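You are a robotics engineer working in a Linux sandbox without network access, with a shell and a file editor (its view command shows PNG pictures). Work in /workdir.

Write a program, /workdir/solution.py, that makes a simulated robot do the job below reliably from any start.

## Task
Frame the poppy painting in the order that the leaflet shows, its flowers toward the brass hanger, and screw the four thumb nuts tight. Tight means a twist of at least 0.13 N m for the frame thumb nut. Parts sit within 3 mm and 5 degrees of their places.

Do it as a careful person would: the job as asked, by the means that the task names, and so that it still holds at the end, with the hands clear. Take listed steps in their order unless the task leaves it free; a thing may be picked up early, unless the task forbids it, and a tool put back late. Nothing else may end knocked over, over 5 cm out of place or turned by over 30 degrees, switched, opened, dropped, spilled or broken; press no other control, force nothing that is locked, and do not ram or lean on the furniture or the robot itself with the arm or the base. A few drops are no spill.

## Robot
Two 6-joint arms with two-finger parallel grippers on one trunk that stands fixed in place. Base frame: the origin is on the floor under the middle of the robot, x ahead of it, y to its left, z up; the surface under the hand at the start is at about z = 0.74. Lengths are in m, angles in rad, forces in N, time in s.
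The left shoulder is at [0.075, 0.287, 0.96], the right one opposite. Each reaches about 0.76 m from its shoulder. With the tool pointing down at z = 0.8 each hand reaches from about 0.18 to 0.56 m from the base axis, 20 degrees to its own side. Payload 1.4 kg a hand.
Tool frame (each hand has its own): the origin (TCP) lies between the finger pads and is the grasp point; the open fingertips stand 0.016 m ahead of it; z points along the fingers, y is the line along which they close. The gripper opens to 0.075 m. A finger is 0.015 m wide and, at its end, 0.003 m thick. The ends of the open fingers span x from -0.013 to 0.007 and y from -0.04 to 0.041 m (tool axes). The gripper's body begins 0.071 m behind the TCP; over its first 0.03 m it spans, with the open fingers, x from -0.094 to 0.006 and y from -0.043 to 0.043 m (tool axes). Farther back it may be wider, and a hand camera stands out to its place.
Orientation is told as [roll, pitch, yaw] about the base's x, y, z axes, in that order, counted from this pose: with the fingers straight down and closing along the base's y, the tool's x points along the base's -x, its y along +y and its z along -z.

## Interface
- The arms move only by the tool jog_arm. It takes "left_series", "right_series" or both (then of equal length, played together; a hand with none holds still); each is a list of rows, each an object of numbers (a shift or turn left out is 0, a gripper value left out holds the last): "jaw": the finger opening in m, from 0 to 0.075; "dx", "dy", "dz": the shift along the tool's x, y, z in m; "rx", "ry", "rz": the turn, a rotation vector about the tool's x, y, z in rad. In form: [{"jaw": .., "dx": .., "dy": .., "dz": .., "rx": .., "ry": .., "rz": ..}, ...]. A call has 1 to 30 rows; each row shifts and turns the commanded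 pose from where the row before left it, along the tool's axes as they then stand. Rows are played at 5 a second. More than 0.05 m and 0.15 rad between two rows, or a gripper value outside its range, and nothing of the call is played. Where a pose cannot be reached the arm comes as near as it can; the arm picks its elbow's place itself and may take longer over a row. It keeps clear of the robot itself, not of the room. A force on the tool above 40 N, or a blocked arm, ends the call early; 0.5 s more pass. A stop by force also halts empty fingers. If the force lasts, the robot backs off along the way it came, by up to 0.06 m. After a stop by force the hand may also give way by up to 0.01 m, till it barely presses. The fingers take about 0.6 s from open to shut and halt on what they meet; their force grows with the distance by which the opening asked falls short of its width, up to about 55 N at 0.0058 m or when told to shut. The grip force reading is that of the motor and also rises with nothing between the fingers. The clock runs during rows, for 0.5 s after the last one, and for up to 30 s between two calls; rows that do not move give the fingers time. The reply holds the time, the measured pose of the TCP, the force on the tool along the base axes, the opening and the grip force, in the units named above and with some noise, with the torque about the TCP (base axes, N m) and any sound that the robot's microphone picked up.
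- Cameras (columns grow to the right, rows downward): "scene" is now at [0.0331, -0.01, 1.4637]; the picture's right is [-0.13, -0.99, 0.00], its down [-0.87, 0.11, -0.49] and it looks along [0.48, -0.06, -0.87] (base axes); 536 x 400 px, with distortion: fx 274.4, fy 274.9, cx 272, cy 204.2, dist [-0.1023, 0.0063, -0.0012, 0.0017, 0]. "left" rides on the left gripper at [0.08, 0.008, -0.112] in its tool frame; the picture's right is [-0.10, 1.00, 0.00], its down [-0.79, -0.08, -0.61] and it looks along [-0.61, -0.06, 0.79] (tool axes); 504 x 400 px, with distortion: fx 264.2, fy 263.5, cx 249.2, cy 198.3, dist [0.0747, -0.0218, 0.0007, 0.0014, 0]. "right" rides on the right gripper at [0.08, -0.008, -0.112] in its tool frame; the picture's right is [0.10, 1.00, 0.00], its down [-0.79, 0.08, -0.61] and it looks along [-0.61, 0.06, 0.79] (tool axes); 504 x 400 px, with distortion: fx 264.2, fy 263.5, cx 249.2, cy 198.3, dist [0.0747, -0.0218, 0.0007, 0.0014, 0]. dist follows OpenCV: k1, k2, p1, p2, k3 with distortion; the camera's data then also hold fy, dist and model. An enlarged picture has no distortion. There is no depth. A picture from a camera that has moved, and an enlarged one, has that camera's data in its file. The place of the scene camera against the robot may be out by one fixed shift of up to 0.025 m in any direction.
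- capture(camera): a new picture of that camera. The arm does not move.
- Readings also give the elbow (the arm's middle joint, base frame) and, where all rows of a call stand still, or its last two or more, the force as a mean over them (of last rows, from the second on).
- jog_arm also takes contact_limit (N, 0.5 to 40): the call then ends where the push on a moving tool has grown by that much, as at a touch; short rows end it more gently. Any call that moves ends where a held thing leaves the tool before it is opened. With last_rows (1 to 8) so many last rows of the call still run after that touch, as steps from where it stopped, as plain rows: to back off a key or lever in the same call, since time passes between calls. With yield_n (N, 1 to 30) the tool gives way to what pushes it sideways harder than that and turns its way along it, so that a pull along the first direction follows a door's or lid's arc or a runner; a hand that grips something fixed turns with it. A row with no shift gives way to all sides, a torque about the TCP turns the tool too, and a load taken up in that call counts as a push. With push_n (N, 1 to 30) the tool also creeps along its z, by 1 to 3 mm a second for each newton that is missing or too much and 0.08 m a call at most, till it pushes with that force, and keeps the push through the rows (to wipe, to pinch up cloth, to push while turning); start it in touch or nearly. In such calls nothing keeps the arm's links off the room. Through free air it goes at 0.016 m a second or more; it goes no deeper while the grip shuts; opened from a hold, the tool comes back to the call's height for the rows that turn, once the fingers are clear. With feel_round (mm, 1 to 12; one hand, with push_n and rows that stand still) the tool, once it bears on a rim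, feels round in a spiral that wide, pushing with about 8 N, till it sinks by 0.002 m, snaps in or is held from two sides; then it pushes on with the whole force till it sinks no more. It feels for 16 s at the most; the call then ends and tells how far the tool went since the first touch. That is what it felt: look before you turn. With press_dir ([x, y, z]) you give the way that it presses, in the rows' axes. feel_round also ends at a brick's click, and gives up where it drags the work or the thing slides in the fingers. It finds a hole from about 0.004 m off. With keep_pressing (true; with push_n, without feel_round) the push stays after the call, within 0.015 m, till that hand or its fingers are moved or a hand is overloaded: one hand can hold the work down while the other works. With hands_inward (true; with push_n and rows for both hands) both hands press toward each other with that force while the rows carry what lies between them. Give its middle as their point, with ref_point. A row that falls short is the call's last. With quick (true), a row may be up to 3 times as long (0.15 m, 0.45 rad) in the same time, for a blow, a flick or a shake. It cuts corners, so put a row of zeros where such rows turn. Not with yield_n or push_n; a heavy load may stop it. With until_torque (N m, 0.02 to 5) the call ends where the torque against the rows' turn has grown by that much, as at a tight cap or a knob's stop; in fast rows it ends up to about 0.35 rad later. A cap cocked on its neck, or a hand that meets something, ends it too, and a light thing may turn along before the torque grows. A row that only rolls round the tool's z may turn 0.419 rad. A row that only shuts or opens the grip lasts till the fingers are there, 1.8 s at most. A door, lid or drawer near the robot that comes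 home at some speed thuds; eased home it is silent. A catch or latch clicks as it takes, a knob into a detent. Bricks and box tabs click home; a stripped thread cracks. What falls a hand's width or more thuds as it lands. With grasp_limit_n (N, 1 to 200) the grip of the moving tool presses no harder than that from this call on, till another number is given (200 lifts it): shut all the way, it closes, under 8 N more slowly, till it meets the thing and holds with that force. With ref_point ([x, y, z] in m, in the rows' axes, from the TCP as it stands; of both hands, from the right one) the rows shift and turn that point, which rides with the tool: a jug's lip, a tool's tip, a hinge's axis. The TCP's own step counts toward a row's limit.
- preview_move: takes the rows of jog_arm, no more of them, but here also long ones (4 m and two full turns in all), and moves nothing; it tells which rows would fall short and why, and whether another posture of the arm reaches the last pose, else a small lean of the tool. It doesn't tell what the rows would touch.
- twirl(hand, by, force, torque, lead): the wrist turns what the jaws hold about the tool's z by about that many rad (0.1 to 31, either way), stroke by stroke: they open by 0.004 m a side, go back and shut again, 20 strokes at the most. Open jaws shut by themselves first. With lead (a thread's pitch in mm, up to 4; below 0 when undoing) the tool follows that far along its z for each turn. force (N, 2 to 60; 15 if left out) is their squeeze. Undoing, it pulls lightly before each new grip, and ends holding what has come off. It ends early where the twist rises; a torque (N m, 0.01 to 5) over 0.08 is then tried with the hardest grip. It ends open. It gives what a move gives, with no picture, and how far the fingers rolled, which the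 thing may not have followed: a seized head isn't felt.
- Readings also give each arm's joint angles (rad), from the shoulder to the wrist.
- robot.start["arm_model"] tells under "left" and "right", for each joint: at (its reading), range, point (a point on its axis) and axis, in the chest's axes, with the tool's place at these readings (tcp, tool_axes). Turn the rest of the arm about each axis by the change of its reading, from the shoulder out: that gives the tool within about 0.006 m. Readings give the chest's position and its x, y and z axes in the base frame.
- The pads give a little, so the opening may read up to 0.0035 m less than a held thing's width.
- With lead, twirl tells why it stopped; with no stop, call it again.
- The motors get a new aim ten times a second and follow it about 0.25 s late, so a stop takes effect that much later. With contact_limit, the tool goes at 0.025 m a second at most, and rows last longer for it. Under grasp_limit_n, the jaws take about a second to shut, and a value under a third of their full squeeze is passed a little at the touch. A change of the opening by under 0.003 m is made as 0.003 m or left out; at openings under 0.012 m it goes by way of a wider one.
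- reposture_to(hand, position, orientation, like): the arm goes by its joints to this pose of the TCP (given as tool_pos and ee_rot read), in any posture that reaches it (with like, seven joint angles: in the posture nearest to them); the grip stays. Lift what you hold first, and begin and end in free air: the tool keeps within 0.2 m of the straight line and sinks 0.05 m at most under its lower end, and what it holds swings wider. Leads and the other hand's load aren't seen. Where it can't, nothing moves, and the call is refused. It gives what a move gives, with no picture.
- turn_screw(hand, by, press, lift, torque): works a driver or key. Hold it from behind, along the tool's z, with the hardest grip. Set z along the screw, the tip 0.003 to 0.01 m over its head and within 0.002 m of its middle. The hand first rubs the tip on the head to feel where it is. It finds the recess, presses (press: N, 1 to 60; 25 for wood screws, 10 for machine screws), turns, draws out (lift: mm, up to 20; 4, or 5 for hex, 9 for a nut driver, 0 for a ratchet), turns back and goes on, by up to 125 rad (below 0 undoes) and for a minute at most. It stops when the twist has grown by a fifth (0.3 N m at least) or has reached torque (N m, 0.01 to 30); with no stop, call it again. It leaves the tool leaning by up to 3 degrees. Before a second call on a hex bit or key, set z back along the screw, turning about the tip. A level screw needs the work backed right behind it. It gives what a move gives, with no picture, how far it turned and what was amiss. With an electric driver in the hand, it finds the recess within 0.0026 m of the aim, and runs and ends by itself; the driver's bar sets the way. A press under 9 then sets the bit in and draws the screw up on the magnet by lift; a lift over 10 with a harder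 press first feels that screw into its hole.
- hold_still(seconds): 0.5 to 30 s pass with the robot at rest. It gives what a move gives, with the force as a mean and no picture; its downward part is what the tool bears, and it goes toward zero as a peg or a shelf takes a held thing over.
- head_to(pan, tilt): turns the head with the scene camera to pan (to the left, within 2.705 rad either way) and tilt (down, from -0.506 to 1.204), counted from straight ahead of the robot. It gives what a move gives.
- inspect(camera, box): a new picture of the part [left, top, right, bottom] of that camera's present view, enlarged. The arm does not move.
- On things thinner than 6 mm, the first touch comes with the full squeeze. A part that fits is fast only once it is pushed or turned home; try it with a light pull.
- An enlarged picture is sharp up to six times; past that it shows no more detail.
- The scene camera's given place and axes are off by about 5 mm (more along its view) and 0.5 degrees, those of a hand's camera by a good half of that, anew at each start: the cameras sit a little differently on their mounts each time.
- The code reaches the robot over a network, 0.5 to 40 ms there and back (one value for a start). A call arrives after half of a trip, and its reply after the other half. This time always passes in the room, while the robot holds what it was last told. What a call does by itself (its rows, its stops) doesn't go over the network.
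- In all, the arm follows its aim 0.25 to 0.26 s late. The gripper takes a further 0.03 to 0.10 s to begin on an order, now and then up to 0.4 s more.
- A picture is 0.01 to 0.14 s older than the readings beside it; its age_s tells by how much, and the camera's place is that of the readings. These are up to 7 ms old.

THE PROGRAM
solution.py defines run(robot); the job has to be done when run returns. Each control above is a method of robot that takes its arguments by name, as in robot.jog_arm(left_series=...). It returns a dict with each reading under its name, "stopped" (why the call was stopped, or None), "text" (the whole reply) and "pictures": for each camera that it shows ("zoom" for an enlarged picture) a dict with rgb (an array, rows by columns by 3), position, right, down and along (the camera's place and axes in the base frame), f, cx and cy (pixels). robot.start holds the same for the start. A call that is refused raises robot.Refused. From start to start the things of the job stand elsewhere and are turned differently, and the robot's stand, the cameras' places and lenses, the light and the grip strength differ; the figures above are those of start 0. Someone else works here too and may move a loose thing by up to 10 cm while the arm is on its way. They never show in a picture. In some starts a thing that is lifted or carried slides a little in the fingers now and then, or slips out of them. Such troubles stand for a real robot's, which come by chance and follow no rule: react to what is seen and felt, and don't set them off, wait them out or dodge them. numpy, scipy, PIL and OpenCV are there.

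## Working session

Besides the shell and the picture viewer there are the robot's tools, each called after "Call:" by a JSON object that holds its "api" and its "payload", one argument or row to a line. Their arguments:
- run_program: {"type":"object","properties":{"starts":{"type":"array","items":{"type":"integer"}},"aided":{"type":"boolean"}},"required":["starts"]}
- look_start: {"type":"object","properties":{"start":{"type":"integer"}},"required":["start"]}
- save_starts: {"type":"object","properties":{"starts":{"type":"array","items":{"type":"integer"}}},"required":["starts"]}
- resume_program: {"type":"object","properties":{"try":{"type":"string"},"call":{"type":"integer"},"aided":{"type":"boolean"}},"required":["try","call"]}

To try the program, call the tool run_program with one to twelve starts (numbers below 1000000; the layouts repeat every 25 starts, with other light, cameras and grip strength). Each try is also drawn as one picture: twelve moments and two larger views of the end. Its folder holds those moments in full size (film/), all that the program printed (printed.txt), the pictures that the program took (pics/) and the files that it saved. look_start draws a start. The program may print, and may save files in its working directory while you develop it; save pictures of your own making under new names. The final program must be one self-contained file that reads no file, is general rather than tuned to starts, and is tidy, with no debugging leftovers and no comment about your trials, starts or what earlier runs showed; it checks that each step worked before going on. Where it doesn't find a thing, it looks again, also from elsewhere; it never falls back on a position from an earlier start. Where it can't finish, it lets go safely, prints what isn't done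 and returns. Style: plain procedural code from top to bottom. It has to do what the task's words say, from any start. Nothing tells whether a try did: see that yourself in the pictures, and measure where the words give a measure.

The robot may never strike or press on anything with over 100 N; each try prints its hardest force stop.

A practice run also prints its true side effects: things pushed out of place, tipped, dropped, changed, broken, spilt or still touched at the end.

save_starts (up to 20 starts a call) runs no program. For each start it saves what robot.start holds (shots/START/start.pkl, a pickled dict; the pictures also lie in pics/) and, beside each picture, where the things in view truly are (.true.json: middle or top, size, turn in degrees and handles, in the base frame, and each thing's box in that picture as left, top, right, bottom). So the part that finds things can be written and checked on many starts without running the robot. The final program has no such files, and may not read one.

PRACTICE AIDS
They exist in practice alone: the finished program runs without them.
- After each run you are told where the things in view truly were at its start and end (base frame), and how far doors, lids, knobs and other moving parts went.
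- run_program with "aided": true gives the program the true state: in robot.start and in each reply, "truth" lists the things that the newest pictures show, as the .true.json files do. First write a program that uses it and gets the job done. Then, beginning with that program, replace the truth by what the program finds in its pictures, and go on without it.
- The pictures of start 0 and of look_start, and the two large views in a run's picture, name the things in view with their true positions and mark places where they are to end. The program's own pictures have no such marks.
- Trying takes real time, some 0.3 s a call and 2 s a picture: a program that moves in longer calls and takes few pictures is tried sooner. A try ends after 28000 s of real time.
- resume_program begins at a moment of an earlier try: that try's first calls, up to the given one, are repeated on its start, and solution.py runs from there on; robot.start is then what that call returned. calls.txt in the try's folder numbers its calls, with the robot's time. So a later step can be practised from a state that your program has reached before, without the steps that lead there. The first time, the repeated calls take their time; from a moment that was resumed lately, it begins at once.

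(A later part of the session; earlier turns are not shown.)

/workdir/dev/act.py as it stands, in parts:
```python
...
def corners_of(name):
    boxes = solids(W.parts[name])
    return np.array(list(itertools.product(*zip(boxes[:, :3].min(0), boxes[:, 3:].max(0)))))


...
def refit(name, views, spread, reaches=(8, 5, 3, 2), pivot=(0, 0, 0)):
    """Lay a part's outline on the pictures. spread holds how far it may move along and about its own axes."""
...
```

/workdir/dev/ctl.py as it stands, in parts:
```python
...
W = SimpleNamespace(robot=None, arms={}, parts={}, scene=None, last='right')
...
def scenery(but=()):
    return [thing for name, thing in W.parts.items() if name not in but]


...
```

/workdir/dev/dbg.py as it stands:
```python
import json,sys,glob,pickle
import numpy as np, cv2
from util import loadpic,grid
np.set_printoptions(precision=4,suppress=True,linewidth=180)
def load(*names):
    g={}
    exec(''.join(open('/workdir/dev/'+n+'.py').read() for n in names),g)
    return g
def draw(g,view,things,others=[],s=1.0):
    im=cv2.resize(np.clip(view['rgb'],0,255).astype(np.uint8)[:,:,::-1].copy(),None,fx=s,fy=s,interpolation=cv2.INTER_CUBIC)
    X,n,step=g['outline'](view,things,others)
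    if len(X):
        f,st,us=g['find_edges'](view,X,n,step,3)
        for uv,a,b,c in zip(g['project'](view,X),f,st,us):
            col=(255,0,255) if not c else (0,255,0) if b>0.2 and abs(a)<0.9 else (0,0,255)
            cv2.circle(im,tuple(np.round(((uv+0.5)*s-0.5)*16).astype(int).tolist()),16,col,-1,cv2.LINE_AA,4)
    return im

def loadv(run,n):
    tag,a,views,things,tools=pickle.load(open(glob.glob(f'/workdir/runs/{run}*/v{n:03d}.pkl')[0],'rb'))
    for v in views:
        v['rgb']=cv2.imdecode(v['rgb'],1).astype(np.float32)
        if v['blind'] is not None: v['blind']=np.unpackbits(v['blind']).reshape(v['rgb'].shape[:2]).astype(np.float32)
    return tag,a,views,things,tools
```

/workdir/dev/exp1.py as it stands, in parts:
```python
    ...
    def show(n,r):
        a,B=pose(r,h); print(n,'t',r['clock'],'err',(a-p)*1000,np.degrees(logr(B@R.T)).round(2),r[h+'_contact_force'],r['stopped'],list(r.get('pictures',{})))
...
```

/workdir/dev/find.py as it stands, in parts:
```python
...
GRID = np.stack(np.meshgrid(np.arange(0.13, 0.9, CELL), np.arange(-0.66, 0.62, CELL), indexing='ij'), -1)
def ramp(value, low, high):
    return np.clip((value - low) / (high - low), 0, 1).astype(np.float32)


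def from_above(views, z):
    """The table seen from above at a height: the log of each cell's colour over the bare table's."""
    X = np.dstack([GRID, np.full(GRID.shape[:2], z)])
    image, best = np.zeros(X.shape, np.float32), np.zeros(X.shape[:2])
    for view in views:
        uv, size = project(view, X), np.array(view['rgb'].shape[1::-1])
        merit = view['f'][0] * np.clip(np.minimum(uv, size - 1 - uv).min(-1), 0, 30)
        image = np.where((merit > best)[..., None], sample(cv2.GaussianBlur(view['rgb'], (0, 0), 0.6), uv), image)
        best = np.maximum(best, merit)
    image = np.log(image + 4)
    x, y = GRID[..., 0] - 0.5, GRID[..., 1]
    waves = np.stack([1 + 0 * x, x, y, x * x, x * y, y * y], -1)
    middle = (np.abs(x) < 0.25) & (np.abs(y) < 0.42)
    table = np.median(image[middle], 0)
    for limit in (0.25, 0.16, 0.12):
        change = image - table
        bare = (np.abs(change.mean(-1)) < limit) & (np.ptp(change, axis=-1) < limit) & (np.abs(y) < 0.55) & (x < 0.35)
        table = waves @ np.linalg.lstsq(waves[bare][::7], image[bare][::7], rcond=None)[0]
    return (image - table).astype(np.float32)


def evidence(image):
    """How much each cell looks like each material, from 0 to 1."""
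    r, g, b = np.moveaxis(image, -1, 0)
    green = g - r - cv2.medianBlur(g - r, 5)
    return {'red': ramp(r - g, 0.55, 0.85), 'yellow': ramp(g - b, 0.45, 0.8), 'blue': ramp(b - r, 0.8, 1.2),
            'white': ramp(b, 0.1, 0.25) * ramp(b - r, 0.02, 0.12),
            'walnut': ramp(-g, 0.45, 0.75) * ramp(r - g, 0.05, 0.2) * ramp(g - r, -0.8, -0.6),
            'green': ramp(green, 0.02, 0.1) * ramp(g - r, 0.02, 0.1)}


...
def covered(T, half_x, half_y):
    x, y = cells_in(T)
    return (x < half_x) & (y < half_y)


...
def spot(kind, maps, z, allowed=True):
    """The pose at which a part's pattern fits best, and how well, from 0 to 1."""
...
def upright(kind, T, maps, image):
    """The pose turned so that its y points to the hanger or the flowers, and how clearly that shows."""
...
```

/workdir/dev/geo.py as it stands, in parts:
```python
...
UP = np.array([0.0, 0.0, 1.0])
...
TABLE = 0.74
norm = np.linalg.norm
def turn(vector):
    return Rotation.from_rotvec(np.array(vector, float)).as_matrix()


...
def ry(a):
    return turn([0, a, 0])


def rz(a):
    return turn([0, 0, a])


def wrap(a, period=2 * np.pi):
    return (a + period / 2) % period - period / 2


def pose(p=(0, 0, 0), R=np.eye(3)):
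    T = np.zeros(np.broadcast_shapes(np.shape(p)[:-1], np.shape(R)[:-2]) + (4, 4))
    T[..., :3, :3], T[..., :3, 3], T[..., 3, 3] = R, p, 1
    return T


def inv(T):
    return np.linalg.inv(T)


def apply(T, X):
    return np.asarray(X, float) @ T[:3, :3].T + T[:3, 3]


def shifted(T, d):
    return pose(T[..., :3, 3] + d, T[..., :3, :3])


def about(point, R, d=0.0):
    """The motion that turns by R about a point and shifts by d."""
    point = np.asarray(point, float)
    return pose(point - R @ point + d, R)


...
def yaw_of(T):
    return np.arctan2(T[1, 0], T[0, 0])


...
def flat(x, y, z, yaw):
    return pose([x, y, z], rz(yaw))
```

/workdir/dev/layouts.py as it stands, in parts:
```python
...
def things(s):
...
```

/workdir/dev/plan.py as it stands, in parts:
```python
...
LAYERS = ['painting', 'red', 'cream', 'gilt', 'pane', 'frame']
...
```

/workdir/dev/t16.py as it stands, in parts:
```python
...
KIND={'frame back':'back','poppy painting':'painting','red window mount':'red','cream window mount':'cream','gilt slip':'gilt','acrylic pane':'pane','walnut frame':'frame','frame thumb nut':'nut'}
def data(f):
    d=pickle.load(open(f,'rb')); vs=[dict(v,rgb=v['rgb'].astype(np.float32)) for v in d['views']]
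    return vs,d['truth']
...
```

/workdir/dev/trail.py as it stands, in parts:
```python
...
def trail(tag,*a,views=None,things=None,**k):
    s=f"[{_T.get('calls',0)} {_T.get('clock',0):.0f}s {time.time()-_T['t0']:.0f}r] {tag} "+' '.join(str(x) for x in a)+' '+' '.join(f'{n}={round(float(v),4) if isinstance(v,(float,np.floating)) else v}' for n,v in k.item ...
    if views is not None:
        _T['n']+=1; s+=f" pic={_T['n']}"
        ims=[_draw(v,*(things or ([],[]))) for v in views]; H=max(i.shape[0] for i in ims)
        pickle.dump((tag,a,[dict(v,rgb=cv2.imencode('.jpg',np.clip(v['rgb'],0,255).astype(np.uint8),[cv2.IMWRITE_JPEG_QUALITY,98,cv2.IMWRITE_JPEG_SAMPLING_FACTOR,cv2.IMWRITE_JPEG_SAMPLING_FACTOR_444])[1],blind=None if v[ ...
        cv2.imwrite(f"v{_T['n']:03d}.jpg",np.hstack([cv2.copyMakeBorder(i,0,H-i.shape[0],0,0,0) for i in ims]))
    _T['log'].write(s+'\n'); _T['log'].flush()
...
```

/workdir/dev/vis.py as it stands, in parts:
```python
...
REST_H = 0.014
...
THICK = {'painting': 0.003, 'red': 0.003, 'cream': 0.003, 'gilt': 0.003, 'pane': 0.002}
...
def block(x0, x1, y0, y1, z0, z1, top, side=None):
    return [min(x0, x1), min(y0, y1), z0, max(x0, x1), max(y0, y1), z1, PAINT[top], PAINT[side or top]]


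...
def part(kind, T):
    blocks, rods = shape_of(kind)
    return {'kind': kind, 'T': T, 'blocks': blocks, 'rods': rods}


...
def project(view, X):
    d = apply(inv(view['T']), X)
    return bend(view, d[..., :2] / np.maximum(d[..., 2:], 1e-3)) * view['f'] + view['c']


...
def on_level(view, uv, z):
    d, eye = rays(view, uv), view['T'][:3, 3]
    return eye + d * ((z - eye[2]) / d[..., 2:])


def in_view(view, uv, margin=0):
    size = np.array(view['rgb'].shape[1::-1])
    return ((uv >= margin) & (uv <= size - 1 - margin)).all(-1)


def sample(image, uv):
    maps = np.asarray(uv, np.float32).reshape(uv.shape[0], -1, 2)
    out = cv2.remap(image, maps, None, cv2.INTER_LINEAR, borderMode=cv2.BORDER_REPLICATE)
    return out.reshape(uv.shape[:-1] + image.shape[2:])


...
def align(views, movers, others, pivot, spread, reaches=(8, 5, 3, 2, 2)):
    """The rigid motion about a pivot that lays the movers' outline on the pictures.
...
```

View /tmp/a.png

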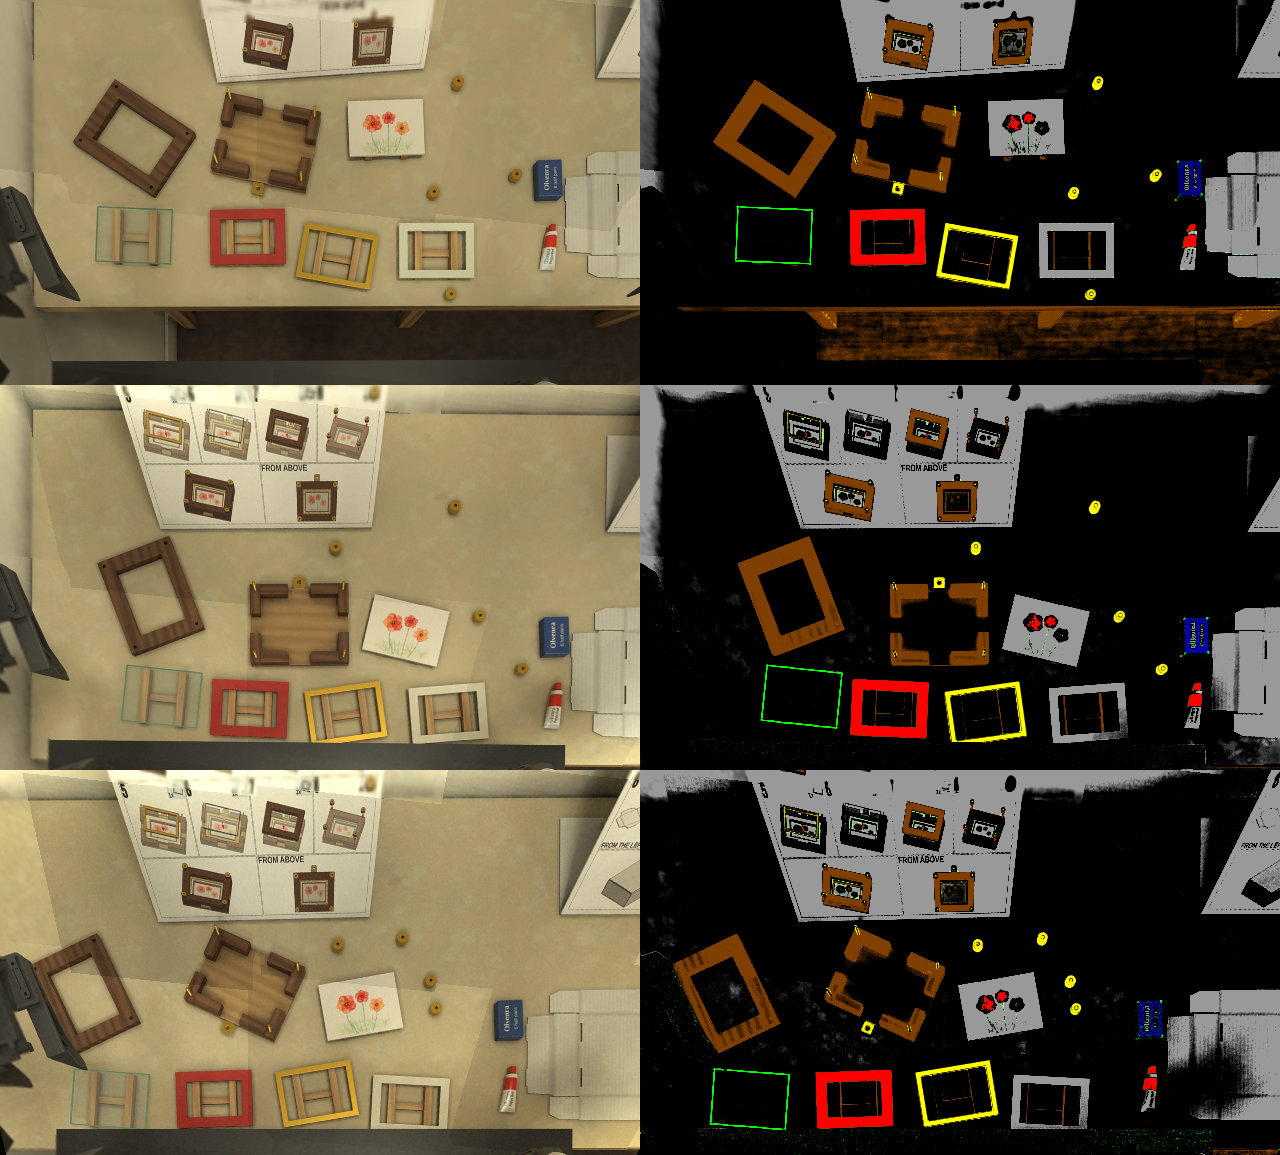

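```bash
cd /workdir/dev && python3 - <<'EOF'
s=open('find.py').read()
s=s.replace('''        image = np.where((merit > best)[..., None], sample(cv2.GaussianBlur(view['rgb'], (0, 0), 0.6), uv), image)
        best = np.maximum(best, merit)
    image = np.log(image + 4)
''','''        colour = np.log(sample(cv2.GaussianBlur(view['rgb'], (0, 0), 0.6), uv) + 4)
        both = (merit > 0) & (best > 0) & (image[..., 1] > 4.2)
        if both.any():
            colour += np.median((image - colour)[both], 0)
        image, best = np.where((merit > best)[..., None], colour, image), np.maximum(best, merit)
''')
s=s.replace("""'white': ramp(b, 0.1, 0.25) * ramp(b - r, 0.02, 0.12),""","""'white': ramp(b, -0.05, 0.15) * ramp(b - r, 0.05, 0.14),""")
s+='''

def box(T, *sides):
    return {'kind': 'box', 'T': T, 'blocks': np.array([block(*sides, 'unsure')]), 'rods': np.zeros((0, 6))}


def footprint(name, margin):
    low, high = corners_of(name)[[0, -1]]
    return covered(W.parts[name]['T'] @ pose((low + high) / 2), *(high - low)[:2] / 2 + margin)


def find_room(maps, free):
    """What the arms keep clear of: the robot's own stand, the side wall, the leaflet and other people's things."""
    widest = max(apply(W.parts[n]['T'], corners_of(n))[:, 1].max() for n in W.parts)
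    room = [box(pose(), -0.3, 0.17, -0.43, 0.43, 0.7, 0.9), box(pose(), -0.3, 1, max(0.43, widest + 0.02), 1, 0.7, 1.5)]
    paper = cv2.morphologyEx(((maps['white'] > 0.5) & free).astype(np.uint8), cv2.MORPH_CLOSE, np.ones((9, 9)))
    paper = cv2.morphologyEx(paper, cv2.MORPH_OPEN, np.ones((7, 45))) * (GRID[..., 0] > 0.5) * (np.abs(GRID[..., 1]) < 0.42)
    foot = np.where(paper, GRID[..., 0], 0.9).min(0)
    x, y = foot.min(), GRID[0, foot < foot.min() + 0.04, 1]
    room.append(box(pose([x - 0.003, 0, TABLE], ry(0.45)), 0, 0.1, y.min(), y.max(), 0, 0.3))
    free &= (GRID[..., 0] < x) | (GRID[..., 1] < y.min() - 0.01)
    count, labels = cv2.connectedComponents(cv2.dilate(((maps['red'] + maps['blue'] > 0.5) & free).astype(np.uint8), np.ones((3, 3))))
    for k in range(1, count):
        middle, size, angle = cv2.minAreaRect(GRID[labels == k].astype(np.float32))
        if min(size) > 0.018:
            a, b = np.array(size) / 2 + 0.02 * np.eye(2)[np.argmax(size)]
            room.append(box(flat(*middle, TABLE, np.radians(angle)), -a, a, -b, b, 0, 0.022))
    return room


def views_of(name, views):
    """The enlarged views that show most of a part."""
    X = apply(W.parts[name]['T'], corners_of(name))
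    shown = np.array([in_view(view, project(view, X), 4).mean() for view in views])
    return [views[k] for k in np.argsort(-shown)[:1 if shown.max() == 1 else 3] if shown[k] > 0] or views


def level_scene(views):
    """Correct the scene camera's height and tilt until the parts, by their apparent sizes, lie on the table."""
    middle, rows, heights = np.array([0.45, 0.0, TABLE]), list(np.diag([0.1, 0.25, 0.25])), [0.0] * 3
    for name in ['back'] + LAYERS:
        thing = W.parts[name]
        motion, share, _, _ = align(views_of(name, views), [thing], scenery([name]), thing['T'][:3, 3],
                                    [0.02, 0.02, 0.02, 1e-5, 1e-5, 0.04], (10, 6, 3, 2))
        place = (motion @ thing['T'])[:3, 3]
        rows.append(share * np.r_[1, place[:2] - middle[:2]])
        heights.append(share * (place[2] - thing['T'][2, 3]))
    up, slope_x, slope_y = np.linalg.lstsq(np.array(rows), heights, rcond=None)[0]
    trail('level', np.array(heights[3:]) * 1000, np.array([up, slope_x, slope_y]) * 1000)
    before, after = W.scene['T'], inv(about(middle, turn([slope_y, -slope_x, 0]), up * UP)) @ W.scene['T']
    for thing in scenery():
        uv = project(dict(W.scene, T=before), thing['T'][:3, 3])
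        thing['T'] = pose(on_level(dict(W.scene, T=after), uv, thing['T'][2, 3]), thing['T'][:3, :3])
    for view in views + [W.scene]:
        view['T'] = after


def find_parts(views):
    """Place the back, the layers and their rests. Returns the names of those that did not show."""
    image, missing = from_above([W.scene] + views, TABLE + REST_H + 0.003), []
    maps, free = evidence(image), GRID[..., 0] < 0.78
    for name in ('frame', 'back', 'red', 'gilt', 'cream', 'painting', 'pane'):
        score, T = spot(name, maps, TABLE + REST_H * (name in THICK), free)
        if name in ('back', 'painting'):
            T, lead = upright(name, T, maps, image)
            score *= lead > 0.5
        if score < (0.2 if name == 'pane' else 0.45):
            missing.append(name)
        W.parts[name] = part(name, T)
        free &= ~footprint(name, 0.03)
        trail('spot', name, T[:2, 3] * 1000, np.degrees(yaw_of(T)), score=score)
    for _ in range(0 if missing else 2):
        level_scene(views)
    for name in ['back'] + LAYERS:
        refit(name, views_of(name, views), [0.004, 0.004, 0, 0, 0, 0.03])
        if name in THICK:
            W.parts[name + ' rest'] = part('rest', shifted(W.parts[name]['T'], -REST_H * UP))
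    return missing


def find_nuts(views, count):
    """Place the loose nuts, and what else stands about. Returns whether there are as many as expected."""
    for name in [n for n in W.parts if W.parts[n]['kind'] == 'nut']:
        del W.parts[name]
    maps = evidence(from_above([W.scene] + views, TABLE + 0.009))
    free = ~np.any([footprint(n, 0.008) for n in W.parts if W.parts[n]['kind'] != 'rest'], 0)
    W.room = find_room(maps, free)
    for k in range(count):
        score, T = spot('nut', maps, TABLE, free)
        trail('spot nut', T[:2, 3] * 1000, score=score)
        if score < 0.4:
            return False
        W.parts[f'nut {k}'] = part('nut', T)
        free &= ~footprint(f'nut {k}', 0.008)
        refit(f'nut {k}', views_of(f'nut {k}', views), [0.003, 0.003, 0, 0, 0, 0], (5, 3, 2))
    return True
'''
open('find.py','w').write(s)
EOF
cat > t17.py <<'EOF'
from dbg import *
import time
from t16 import data,KIND
g=load('geo','kin','vis','ctl','plan','act','find'); LOG=[]
g['trail']=lambda *a,views=None,things=None,**k: LOG.append((a,k))
globals().update(g)
for f in sorted(glob.glob(sys.argv[1] if len(sys.argv)>1 else '/workdir/runs/031_*/survey.pkl')):
    vs,tr=data(f); t0=time.time(); W.scene=vs[0]; W.parts={}; LOG.clear()
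    miss=find_parts(vs[1:]); ok=find_nuts(vs[1:],4); A=[];B=[];dy=[]
    for n,p in W.parts.items():
        c=[t for t in tr if KIND.get(t['name'])==p['kind']]
        if not c: continue
        t=min(c,key=lambda t:norm(np.array(t['centre'][:2])-p['T'][:2,3]))
        A.append(p['T'][:2,3]); B.append(np.array(t['centre'][:2])-(0.012*rz(np.radians(t['yaw']))[:2,1] if n=='back' else 0))
        if p['kind']!='nut': dy.append(np.degrees(wrap(yaw_of(p['T'])-np.radians(t['yaw']),2*np.pi if n in('back','painting') else np.pi)))
    A,B=np.array(A),np.array(B); a=(A-A.mean(0))@[1,1j]; b=(B-B.mean(0))@[1,1j]; k=(a*b.conj()).sum()/(abs(b)**2).sum()
    lv=[x[0][2] for x in LOG if x[0][0]=='level']
    print(f[-13:-11],miss,ok,'shift',((A-B).mean(0)*1000).round(),'scale %.1f rot %.1f'%((abs(k)-1)*1000,np.angle(k)*1000),'res',(abs(a-k*b)*1000).round().astype(int),'yaw max %.1f'%np.abs(np.array(dy)-np.degrees(np.angle(k))).max(),'lev',(lv[0]+lv[1]).round(),lv[1].round(),'%.0fs'%(time.time()-t0))
    print('     shares',[round(x[1]['share'],2).item() for x in LOG if x[0][0]=='refit'],'spots',[round(float(x[1]['score']),2) for x in LOG if x[0][0][:4]=='spot'][4:],'leaflet %.3f'%W.room[2]['T'][0,3],W.room[2]['blocks'][0,[1,4]].round(2),'row %.3f'%np.mean([W.parts[n]['T'][0,3] for n in('back','frame','painting')]),len(W.room)-3)
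EOF
python3 t17.py
```

```text
52 [] True shift [7. 4.] scale 1.6 rot -0.7 res [0 0 1 0 0 0 0 0 1 1 0] yaw max 0.4 lev [26.  4. -7.] [-1.  0.  1.] 7s
     shares [0.84, 0.99, 0.98, 1.0, 0.94, 0.9, 0.93, 0.8, 0.75, 0.75, 0.66] spots [0.83, 0.82, 0.4, 0.83, 0.82, 0.8, 0.57] leaflet 0.653 [-0.18  0.13] row 0.495 2
57 [] True shift [-6.  3.] scale -0.2 rot 2.5 res [1 0 0 0 1 1 2 1 1 0 1] yaw max 0.4 lev [2. 0. 3.] [ 0.  1. -1.] 7s
     shares [0.89, 0.98, 0.99, 1.0, 0.97, 0.97, 1.0, 0.86, 0.81, 0.77, 0.86] spots [0.89, 0.83, 0.75, 0.8, 0.79, 0.79, 0.66] leaflet 0.743 [-0.14  0.19] row 0.627 3
60 [] True shift [-11.  10.] scale -0.1 rot -1.8 res [0 0 1 1 0 0 0 0 0 1 0] yaw max 0.4 lev [14.  5.  6.] [-0.  2. -2.] 7s
     shares [0.82, 0.97, 0.96, 1.0, 0.87, 0.97, 0.99, 0.91, 0.88, 0.77, 0.89] spots [0.89, 0.83, 0.56, 0.81, 0.81, 0.78, 0.71] leaflet 0.693 [-0.29  0.14] row 0.553 2
61 [] True shift [ 3. -0.] scale -0.1 rot -1.7 res [1 1 1 1 1 0 1 1 1 1 1] yaw max 0.6 lev [ 3.  1. -7.] [-0. -0.  5.] 6s
     shares [0.87, 0.99, 0.98, 1.0, 0.92, 0.79, 0.96, 0.74, 0.91, 0.73, 0.79] spots [0.88, 0.84, 0.75, 0.84, 0.84, 0.84, 0.83] leaflet 0.733 [-0.22  0.18] row 0.594 1
65 [] True shift [6. 4.] scale -1.0 rot -8.2 res [0 1 0 0 0 0 0 0 0 0 0] yaw max 0.5 lev [19. -1.  6.] [ 0.  0. -1.] 6s
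     shares [0.87, 0.98, 0.98, 1.0, 0.94, 0.97, 1.0, 0.84, 1.0, 1.0, 0.85] spots [0.89, 0.82, 0.48, 0.82, 0.81, 0.81, 0.8] leaflet 0.777 [-0.07  0.3 ] row 0.602 2
66 [] True shift [-2.  5.] scale 1.1 rot 1.7 res [1 0 1 0 0 0 1 0 0 1 1] yaw max 0.5 lev [ 7. -5.  5.] [ 1. -1. -1.] 7s
     shares [0.84, 1.0, 0.98, 1.0, 0.91, 0.97, 0.98, 0.88, 0.79, 0.96, 0.81] spots [0.75, 0.84, 0.72, 0.82, 0.78, 0.73, 0.69] leaflet 0.667 [-0.3   0.13] row 0.525 2
69 [] True shift [-5.  3.] scale 0.1 rot 7.7 res [0 0 0 0 1 0 1 0 1 1 0] yaw max 0.3 lev [ 9.  2. -8.] [-0. -0.  3.] 7s
     shares [0.9, 1.0, 0.96, 1.0, 0.82, 0.9, 1.0, 0.86, 0.7, 1.0, 0.82] spots [0.91, 0.83, 0.69, 0.87, 0.85, 0.78, 0.59] leaflet 0.713 [-0.21  0.22] row 0.553 2
70 [] True shift [-11.   4.] scale 1.2 rot 1.7 res [0 0 0 0 0 0 0 0 0 0 0] yaw max 0.3 lev [15. -2. -6.] [ 0. -1.  1.] 7s
     shares [0.87, 0.89, 0.96, 1.0, 0.9, 0.94, 1.0, 0.85, 0.81, 0.96, 0.89] spots [0.91, 0.82, 0.69, 0.85, 0.83, 0.79, 0.71] leaflet 0.703 [-0.21  0.22] row 0.577 2
71 [] True shift [-3.  0.] scale 1.0 rot -10.0 res [0 1 1 1 0 0 0 0 0 1 1] yaw max 0.4 lev [15.  6.  1.] [ 0.  2. -0.] 7s
     shares [0.86, 1.0, 0.99, 0.99, 0.87, 0.97, 1.0, 0.84, 1.0, 0.92, 0.81] spots [0.84, 0.84, 0.64, 0.84, 0.8, 0.77, 0.75] leaflet 0.603 [-0.01  0.3 ] row 0.429 2
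73 [] True shift [-5. -9.] scale 0.4 rot -0.7 res [0 0 1 1 1 0 0 0 1 0 0] yaw max 0.6 lev [14.  3. -4.] [0. 1. 1.] 7s
     shares [0.89, 1.0, 0.98, 0.82, 0.81, 0.89, 0.88, 0.95, 1.0, 0.86, 0.96] spots [0.64, 0.83, 0.68, 0.83, 0.79, 0.76, 0.74] leaflet 0.591 [-0.12  0.3 ] row 0.443 1
```

```bash
cd /workdir/dev && ls -la && wc -l geo.py kin.py vis.py ctl.py plan.py act.py find.py lay.py nut.py aided.py trail.py && cat mk.sh && cat geo.py kin.py
```

```text
total 312
drwxr-xr-x 2 agent agent  4096 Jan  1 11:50 .
drwxr-xr-x 8 agent agent  4096 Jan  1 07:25 ..
-rw-r--r-- 1 agent agent  3765 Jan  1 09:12 act.py
-rw-r--r-- 1 agent agent  4865 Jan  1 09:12 aided.py
-rw-r--r-- 1 agent agent 14802 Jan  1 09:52 ctl.py
-rw-r--r-- 1 agent agent  1164 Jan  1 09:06 dbg.py
-rw-r--r-- 1 agent agent  1899 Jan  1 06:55 exp1.py
-rw-r--r-- 1 agent agent  1601 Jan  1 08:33 exp10.py
-rw-r--r-- 1 agent agent  1179 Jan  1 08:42 exp11.py
-rw-r--r-- 1 agent agent  1210 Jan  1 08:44 exp12.py
-rw-r--r-- 1 agent agent  2439 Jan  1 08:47 exp13.py
-rw-r--r-- 1 agent agent   605 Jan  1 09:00 exp14.py
-rw-r--r-- 1 agent agent   912 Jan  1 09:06 exp15.py
-rw-r--r-- 1 agent agent  1200 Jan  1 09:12 exp16.py
-rw-r--r-- 1 agent agent  1369 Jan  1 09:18 exp17.py
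-rw-r--r-- 1 agent agent   762 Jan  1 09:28 exp18.py
-rw-r--r-- 1 agent agent  1317 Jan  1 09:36 exp19.py
-rw-r--r-- 1 agent agent   820 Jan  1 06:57 exp2.py
-rw-r--r-- 1 agent agent  1601 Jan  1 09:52 exp20.py
-rw-r--r-- 1 agent agent  1875 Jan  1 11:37 exp21.py
-rw-r--r-- 1 agent agent   509 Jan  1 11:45 exp22.py
-rw-r--r-- 1 agent agent  2474 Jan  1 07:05 exp3.py
-rw-r--r-- 1 agent agent  1265 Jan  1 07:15 exp4.py
-rw-r--r-- 1 agent agent   545 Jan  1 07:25 exp5.py
-rw-r--r-- 1 agent agent  2171 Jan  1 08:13 exp6.py
-rw-r--r-- 1 agent agent   496 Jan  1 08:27 exp7.py
-rw-r--r-- 1 agent agent  2232 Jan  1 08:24 exp8.py
-rw-r--r-- 1 agent agent  1463 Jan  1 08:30 exp9.py
-rw-r--r-- 1 agent agent  9979 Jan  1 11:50 find.py
-rw-r--r-- 1 agent agent  1711 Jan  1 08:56 geo.py
-rw-r--r-- 1 agent agent  2983 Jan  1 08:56 kin.py
-rw-r--r-- 1 agent agent 12039 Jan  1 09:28 lay.py
-rw-r--r-- 1 agent agent   409 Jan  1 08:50 layouts.py
-rw-r--r-- 1 agent agent  3115 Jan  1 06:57 lib0.py
-rwxr-xr-x 1 agent agent   118 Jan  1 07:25 mk.sh
-rw-r--r-- 1 agent agent  6621 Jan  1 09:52 nut.py
-rw-r--r-- 1 agent agent  2444 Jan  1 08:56 p1.py
-rw-r--r-- 1 agent agent   666 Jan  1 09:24 p2.py
-rw-r--r-- 1 agent agent  1081 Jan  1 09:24 p3.py
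-rw-r--r-- 1 agent agent   961 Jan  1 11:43 p4.py
-rw-r--r-- 1 agent agent  9792 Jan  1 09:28 plan.py
-rw-r--r-- 1 agent agent   762 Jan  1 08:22 show.py
-rw-r--r-- 1 agent agent   591 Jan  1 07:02 t1.py
-rw-r--r-- 1 agent agent  2031 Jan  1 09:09 t10.py
-rw-r--r-- 1 agent agent   547 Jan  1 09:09 t11.py
-rw-r--r-- 1 agent agent  1126 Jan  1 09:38 t12.py
-rw-r--r-- 1 agent agent   645 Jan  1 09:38 t13.py
-rw-r--r-- 1 agent agent  2247 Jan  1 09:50 t14.py
-rw-r--r-- 1 agent agent   361 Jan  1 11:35 t15.py
-rw-r--r-- 1 agent agent  1607 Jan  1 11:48 t16.py
-rw-r--r-- 1 agent agent  1712 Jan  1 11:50 t17.py
-rw-r--r-- 1 agent agent  4135 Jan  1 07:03 t2.py
-rw-r--r-- 1 agent agent  3004 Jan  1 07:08 t3.py
-rw-r--r-- 1 agent agent  1435 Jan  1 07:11 t4.py
-rw-r--r-- 1 agent agent   768 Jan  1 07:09 t5.py
-rw-r--r-- 1 agent agent   960 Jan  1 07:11 t6.py
-rw-r--r-- 1 agent agent  1848 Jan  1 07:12 t7.py
-rw-r--r-- 1 agent agent  1507 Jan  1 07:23 t8.py
-rw-r--r-- 1 agent agent   751 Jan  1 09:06 t9.py
-rw-r--r-- 1 agent agent  3332 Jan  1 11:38 trail.py
-rw-r--r-- 1 agent agent  1524 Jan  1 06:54 util.py
-rw-r--r-- 1 agent agent 18834 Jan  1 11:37 vis.py
   85 geo.py
   75 kin.py
  370 vis.py
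  338 ctl.py
  189 plan.py
   81 act.py
  195 find.py
  240 lay.py
  147 nut.py
   71 aided.py
   52 trail.py
 1843 total
#!/bin/bash
cd /workdir/dev; for f in "$@"; do cat $f.py; done > ../solution.py; python3 -m py_compile ../solution.py
import itertools
from types import SimpleNamespace

import cv2
import numpy as np
from scipy.optimize import least_squares
from scipy.spatial.transform import Rotation

# ---------------------------------------------------------------- geometry

UP = np.array([0.0, 0.0, 1.0])
DOWN = np.diag([-1.0, 1.0, -1.0])
TABLE = 0.74
norm = np.linalg.norm


def turn(vector):
    return Rotation.from_rotvec(np.array(vector, float)).as_matrix()


def turn_of(R):
    return Rotation.from_matrix(R).as_rotvec()


def rx(a):
    return turn([a, 0, 0])


def ry(a):
    return turn([0, a, 0])


def rz(a):
    return turn([0, 0, a])


def wrap(a, period=2 * np.pi):
    return (a + period / 2) % period - period / 2


def pose(p=(0, 0, 0), R=np.eye(3)):
    T = np.zeros(np.broadcast_shapes(np.shape(p)[:-1], np.shape(R)[:-2]) + (4, 4))
    T[..., :3, :3], T[..., :3, 3], T[..., 3, 3] = R, p, 1
    return T


def inv(T):
    return np.linalg.inv(T)


def apply(T, X):
    return np.asarray(X, float) @ T[:3, :3].T + T[:3, 3]


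def shifted(T, d):
    return pose(T[..., :3, 3] + d, T[..., :3, :3])


def about(point, R, d=0.0):
    """The motion that turns by R about a point and shifts by d."""
    point = np.asarray(point, float)
    return pose(point - R @ point + d, R)


def gap(A, B):
    """Shift and turn, in base axes, that lead from pose A to pose B."""
    return np.r_[B[:3, 3] - A[:3, 3], turn_of(B[:3, :3] @ A[:3, :3].T)]


def blend(A, B, s):
    d = gap(A, B) * s
    return pose(A[:3, 3] + d[:3], turn(d[3:]) @ A[:3, :3])


def yaw_of(T):
    return np.arctan2(T[1, 0], T[0, 0])


def tilt_of(T):
    return np.arccos(np.clip(T[2, 2], -1, 1))


def flat(x, y, z, yaw):
    return pose([x, y, z], rz(yaw))


# ---------------------------------------------------------------- the arms

SIDE = {'left': 1.0, 'right': -1.0}
LIMITS = np.array([[-2.583, 3.019], [-1.535, 2.059], [0.035, 3.054], [-1.535, 1.535], [0.035, 3.106], [-2.059, 2.059]])
UPPER, FORE, FORE_BEND = 0.264, np.hypot(0.06, 0.245), np.arctan2(0.06, 0.245)
WRIST_TO_TCP = np.array([0.044, 0.0, 0.1663])


def shoulder(hand):
    return np.array([0.06, 0.3 * SIDE[hand], 0.96])


def spin(axis, a):
    """Turns about one of the axes, for an angle or an array of angles."""
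    i, j = (axis + 1) % 3, (axis + 2) % 3
    R = np.zeros(np.shape(a) + (3, 3))
    R[..., axis, axis] = 1
    R[..., i, i] = R[..., j, j] = np.cos(a)
    R[..., j, i] = np.sin(a)
    R[..., i, j] = -R[..., j, i]
    return R


def chain(hand, q):
    """The tool's pose, and a point and the axis of each joint."""
    m = -SIDE[hand]
    R = spin(2, m * q[0])
    points, axes = [shoulder(hand)], [m * UP]
    p = points[0] + 0.02 * R[:, 0]
    for angle, link in zip(q[1:4], ([0, 0, UPPER], [-0.06, 0, 0.245], [0, 0, 0.074])):
        points.append(p)
        axes.append(R[:, 1])
        R = R @ spin(1, angle)
        p = p + R @ link
    axes.append(m * R[:, 0])
    R = R @ spin(0, m * (q[4] - np.pi / 2)) @ spin(2, m * q[5])
    return pose(p + R @ WRIST_TO_TCP, R), np.array(points + [p, p]), np.array(axes + [m * R[:, 2]])


def forward(hand, q):
    return chain(hand, q)[0]


def jacobian(hand, q):
    T, points, axes = chain(hand, q)
    return np.vstack([np.cross(axes, T[:3, 3] - points).T, axes.T])


def inverse(hand, T):
    """Joint angles for one or many tool poses, and how far they stay from the limits (below 0: out of reach)."""
    m = -SIDE[hand]
    x, y, z = np.moveaxis(T[..., :3, 3] - T[..., :3, :3] @ WRIST_TO_TCP - shoulder(hand), -1, 0)
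    swing = np.arctan2(y, x)
    L = spin(2, -swing) @ T[..., :3, :3]
    side = np.arccos(np.clip(m * L[..., 1, 2], -1, 1))
    pitch = np.arctan2(L[..., 0, 2], L[..., 2, 2]) % (2 * np.pi)
    rest = spin(0, m * (np.pi / 2 - side)) @ spin(1, -pitch) @ L
    u, w = np.hypot(x, y) - 0.02 - 0.074 * np.sin(pitch), z - 0.074 * np.cos(pitch)
    d = np.hypot(u, w)
    elbow = np.arccos(np.clip((d * d - UPPER ** 2 - FORE ** 2) / (2 * UPPER * FORE), -1, 1))
    lean = np.arctan2(u, w) - np.arctan2(FORE * np.sin(elbow), UPPER + FORE * np.cos(elbow))
    q = np.stack([m * swing, lean, elbow + FORE_BEND, pitch - lean - elbow - FORE_BEND, side,
                  m * np.arctan2(rest[..., 1, 0], rest[..., 0, 0])], -1)
    return q, np.minimum(np.minimum(q - LIMITS[:, 0], LIMITS[:, 1] - q).min(-1), 10 * (UPPER + FORE - d))


def tool_axes(heading, lean, roll=0.0):
    """Fingers that lean from straight down toward a heading; with no roll they close on a level line."""
    return spin(2, heading) @ spin(1, -lean) @ DOWN @ spin(2, roll)


def read_pose(reply, hand):
    return pose(reply[hand + '_tool_pos'], Rotation.from_euler('xyz', reply[hand + '_ee_rot']).as_matrix() @ DOWN)
```

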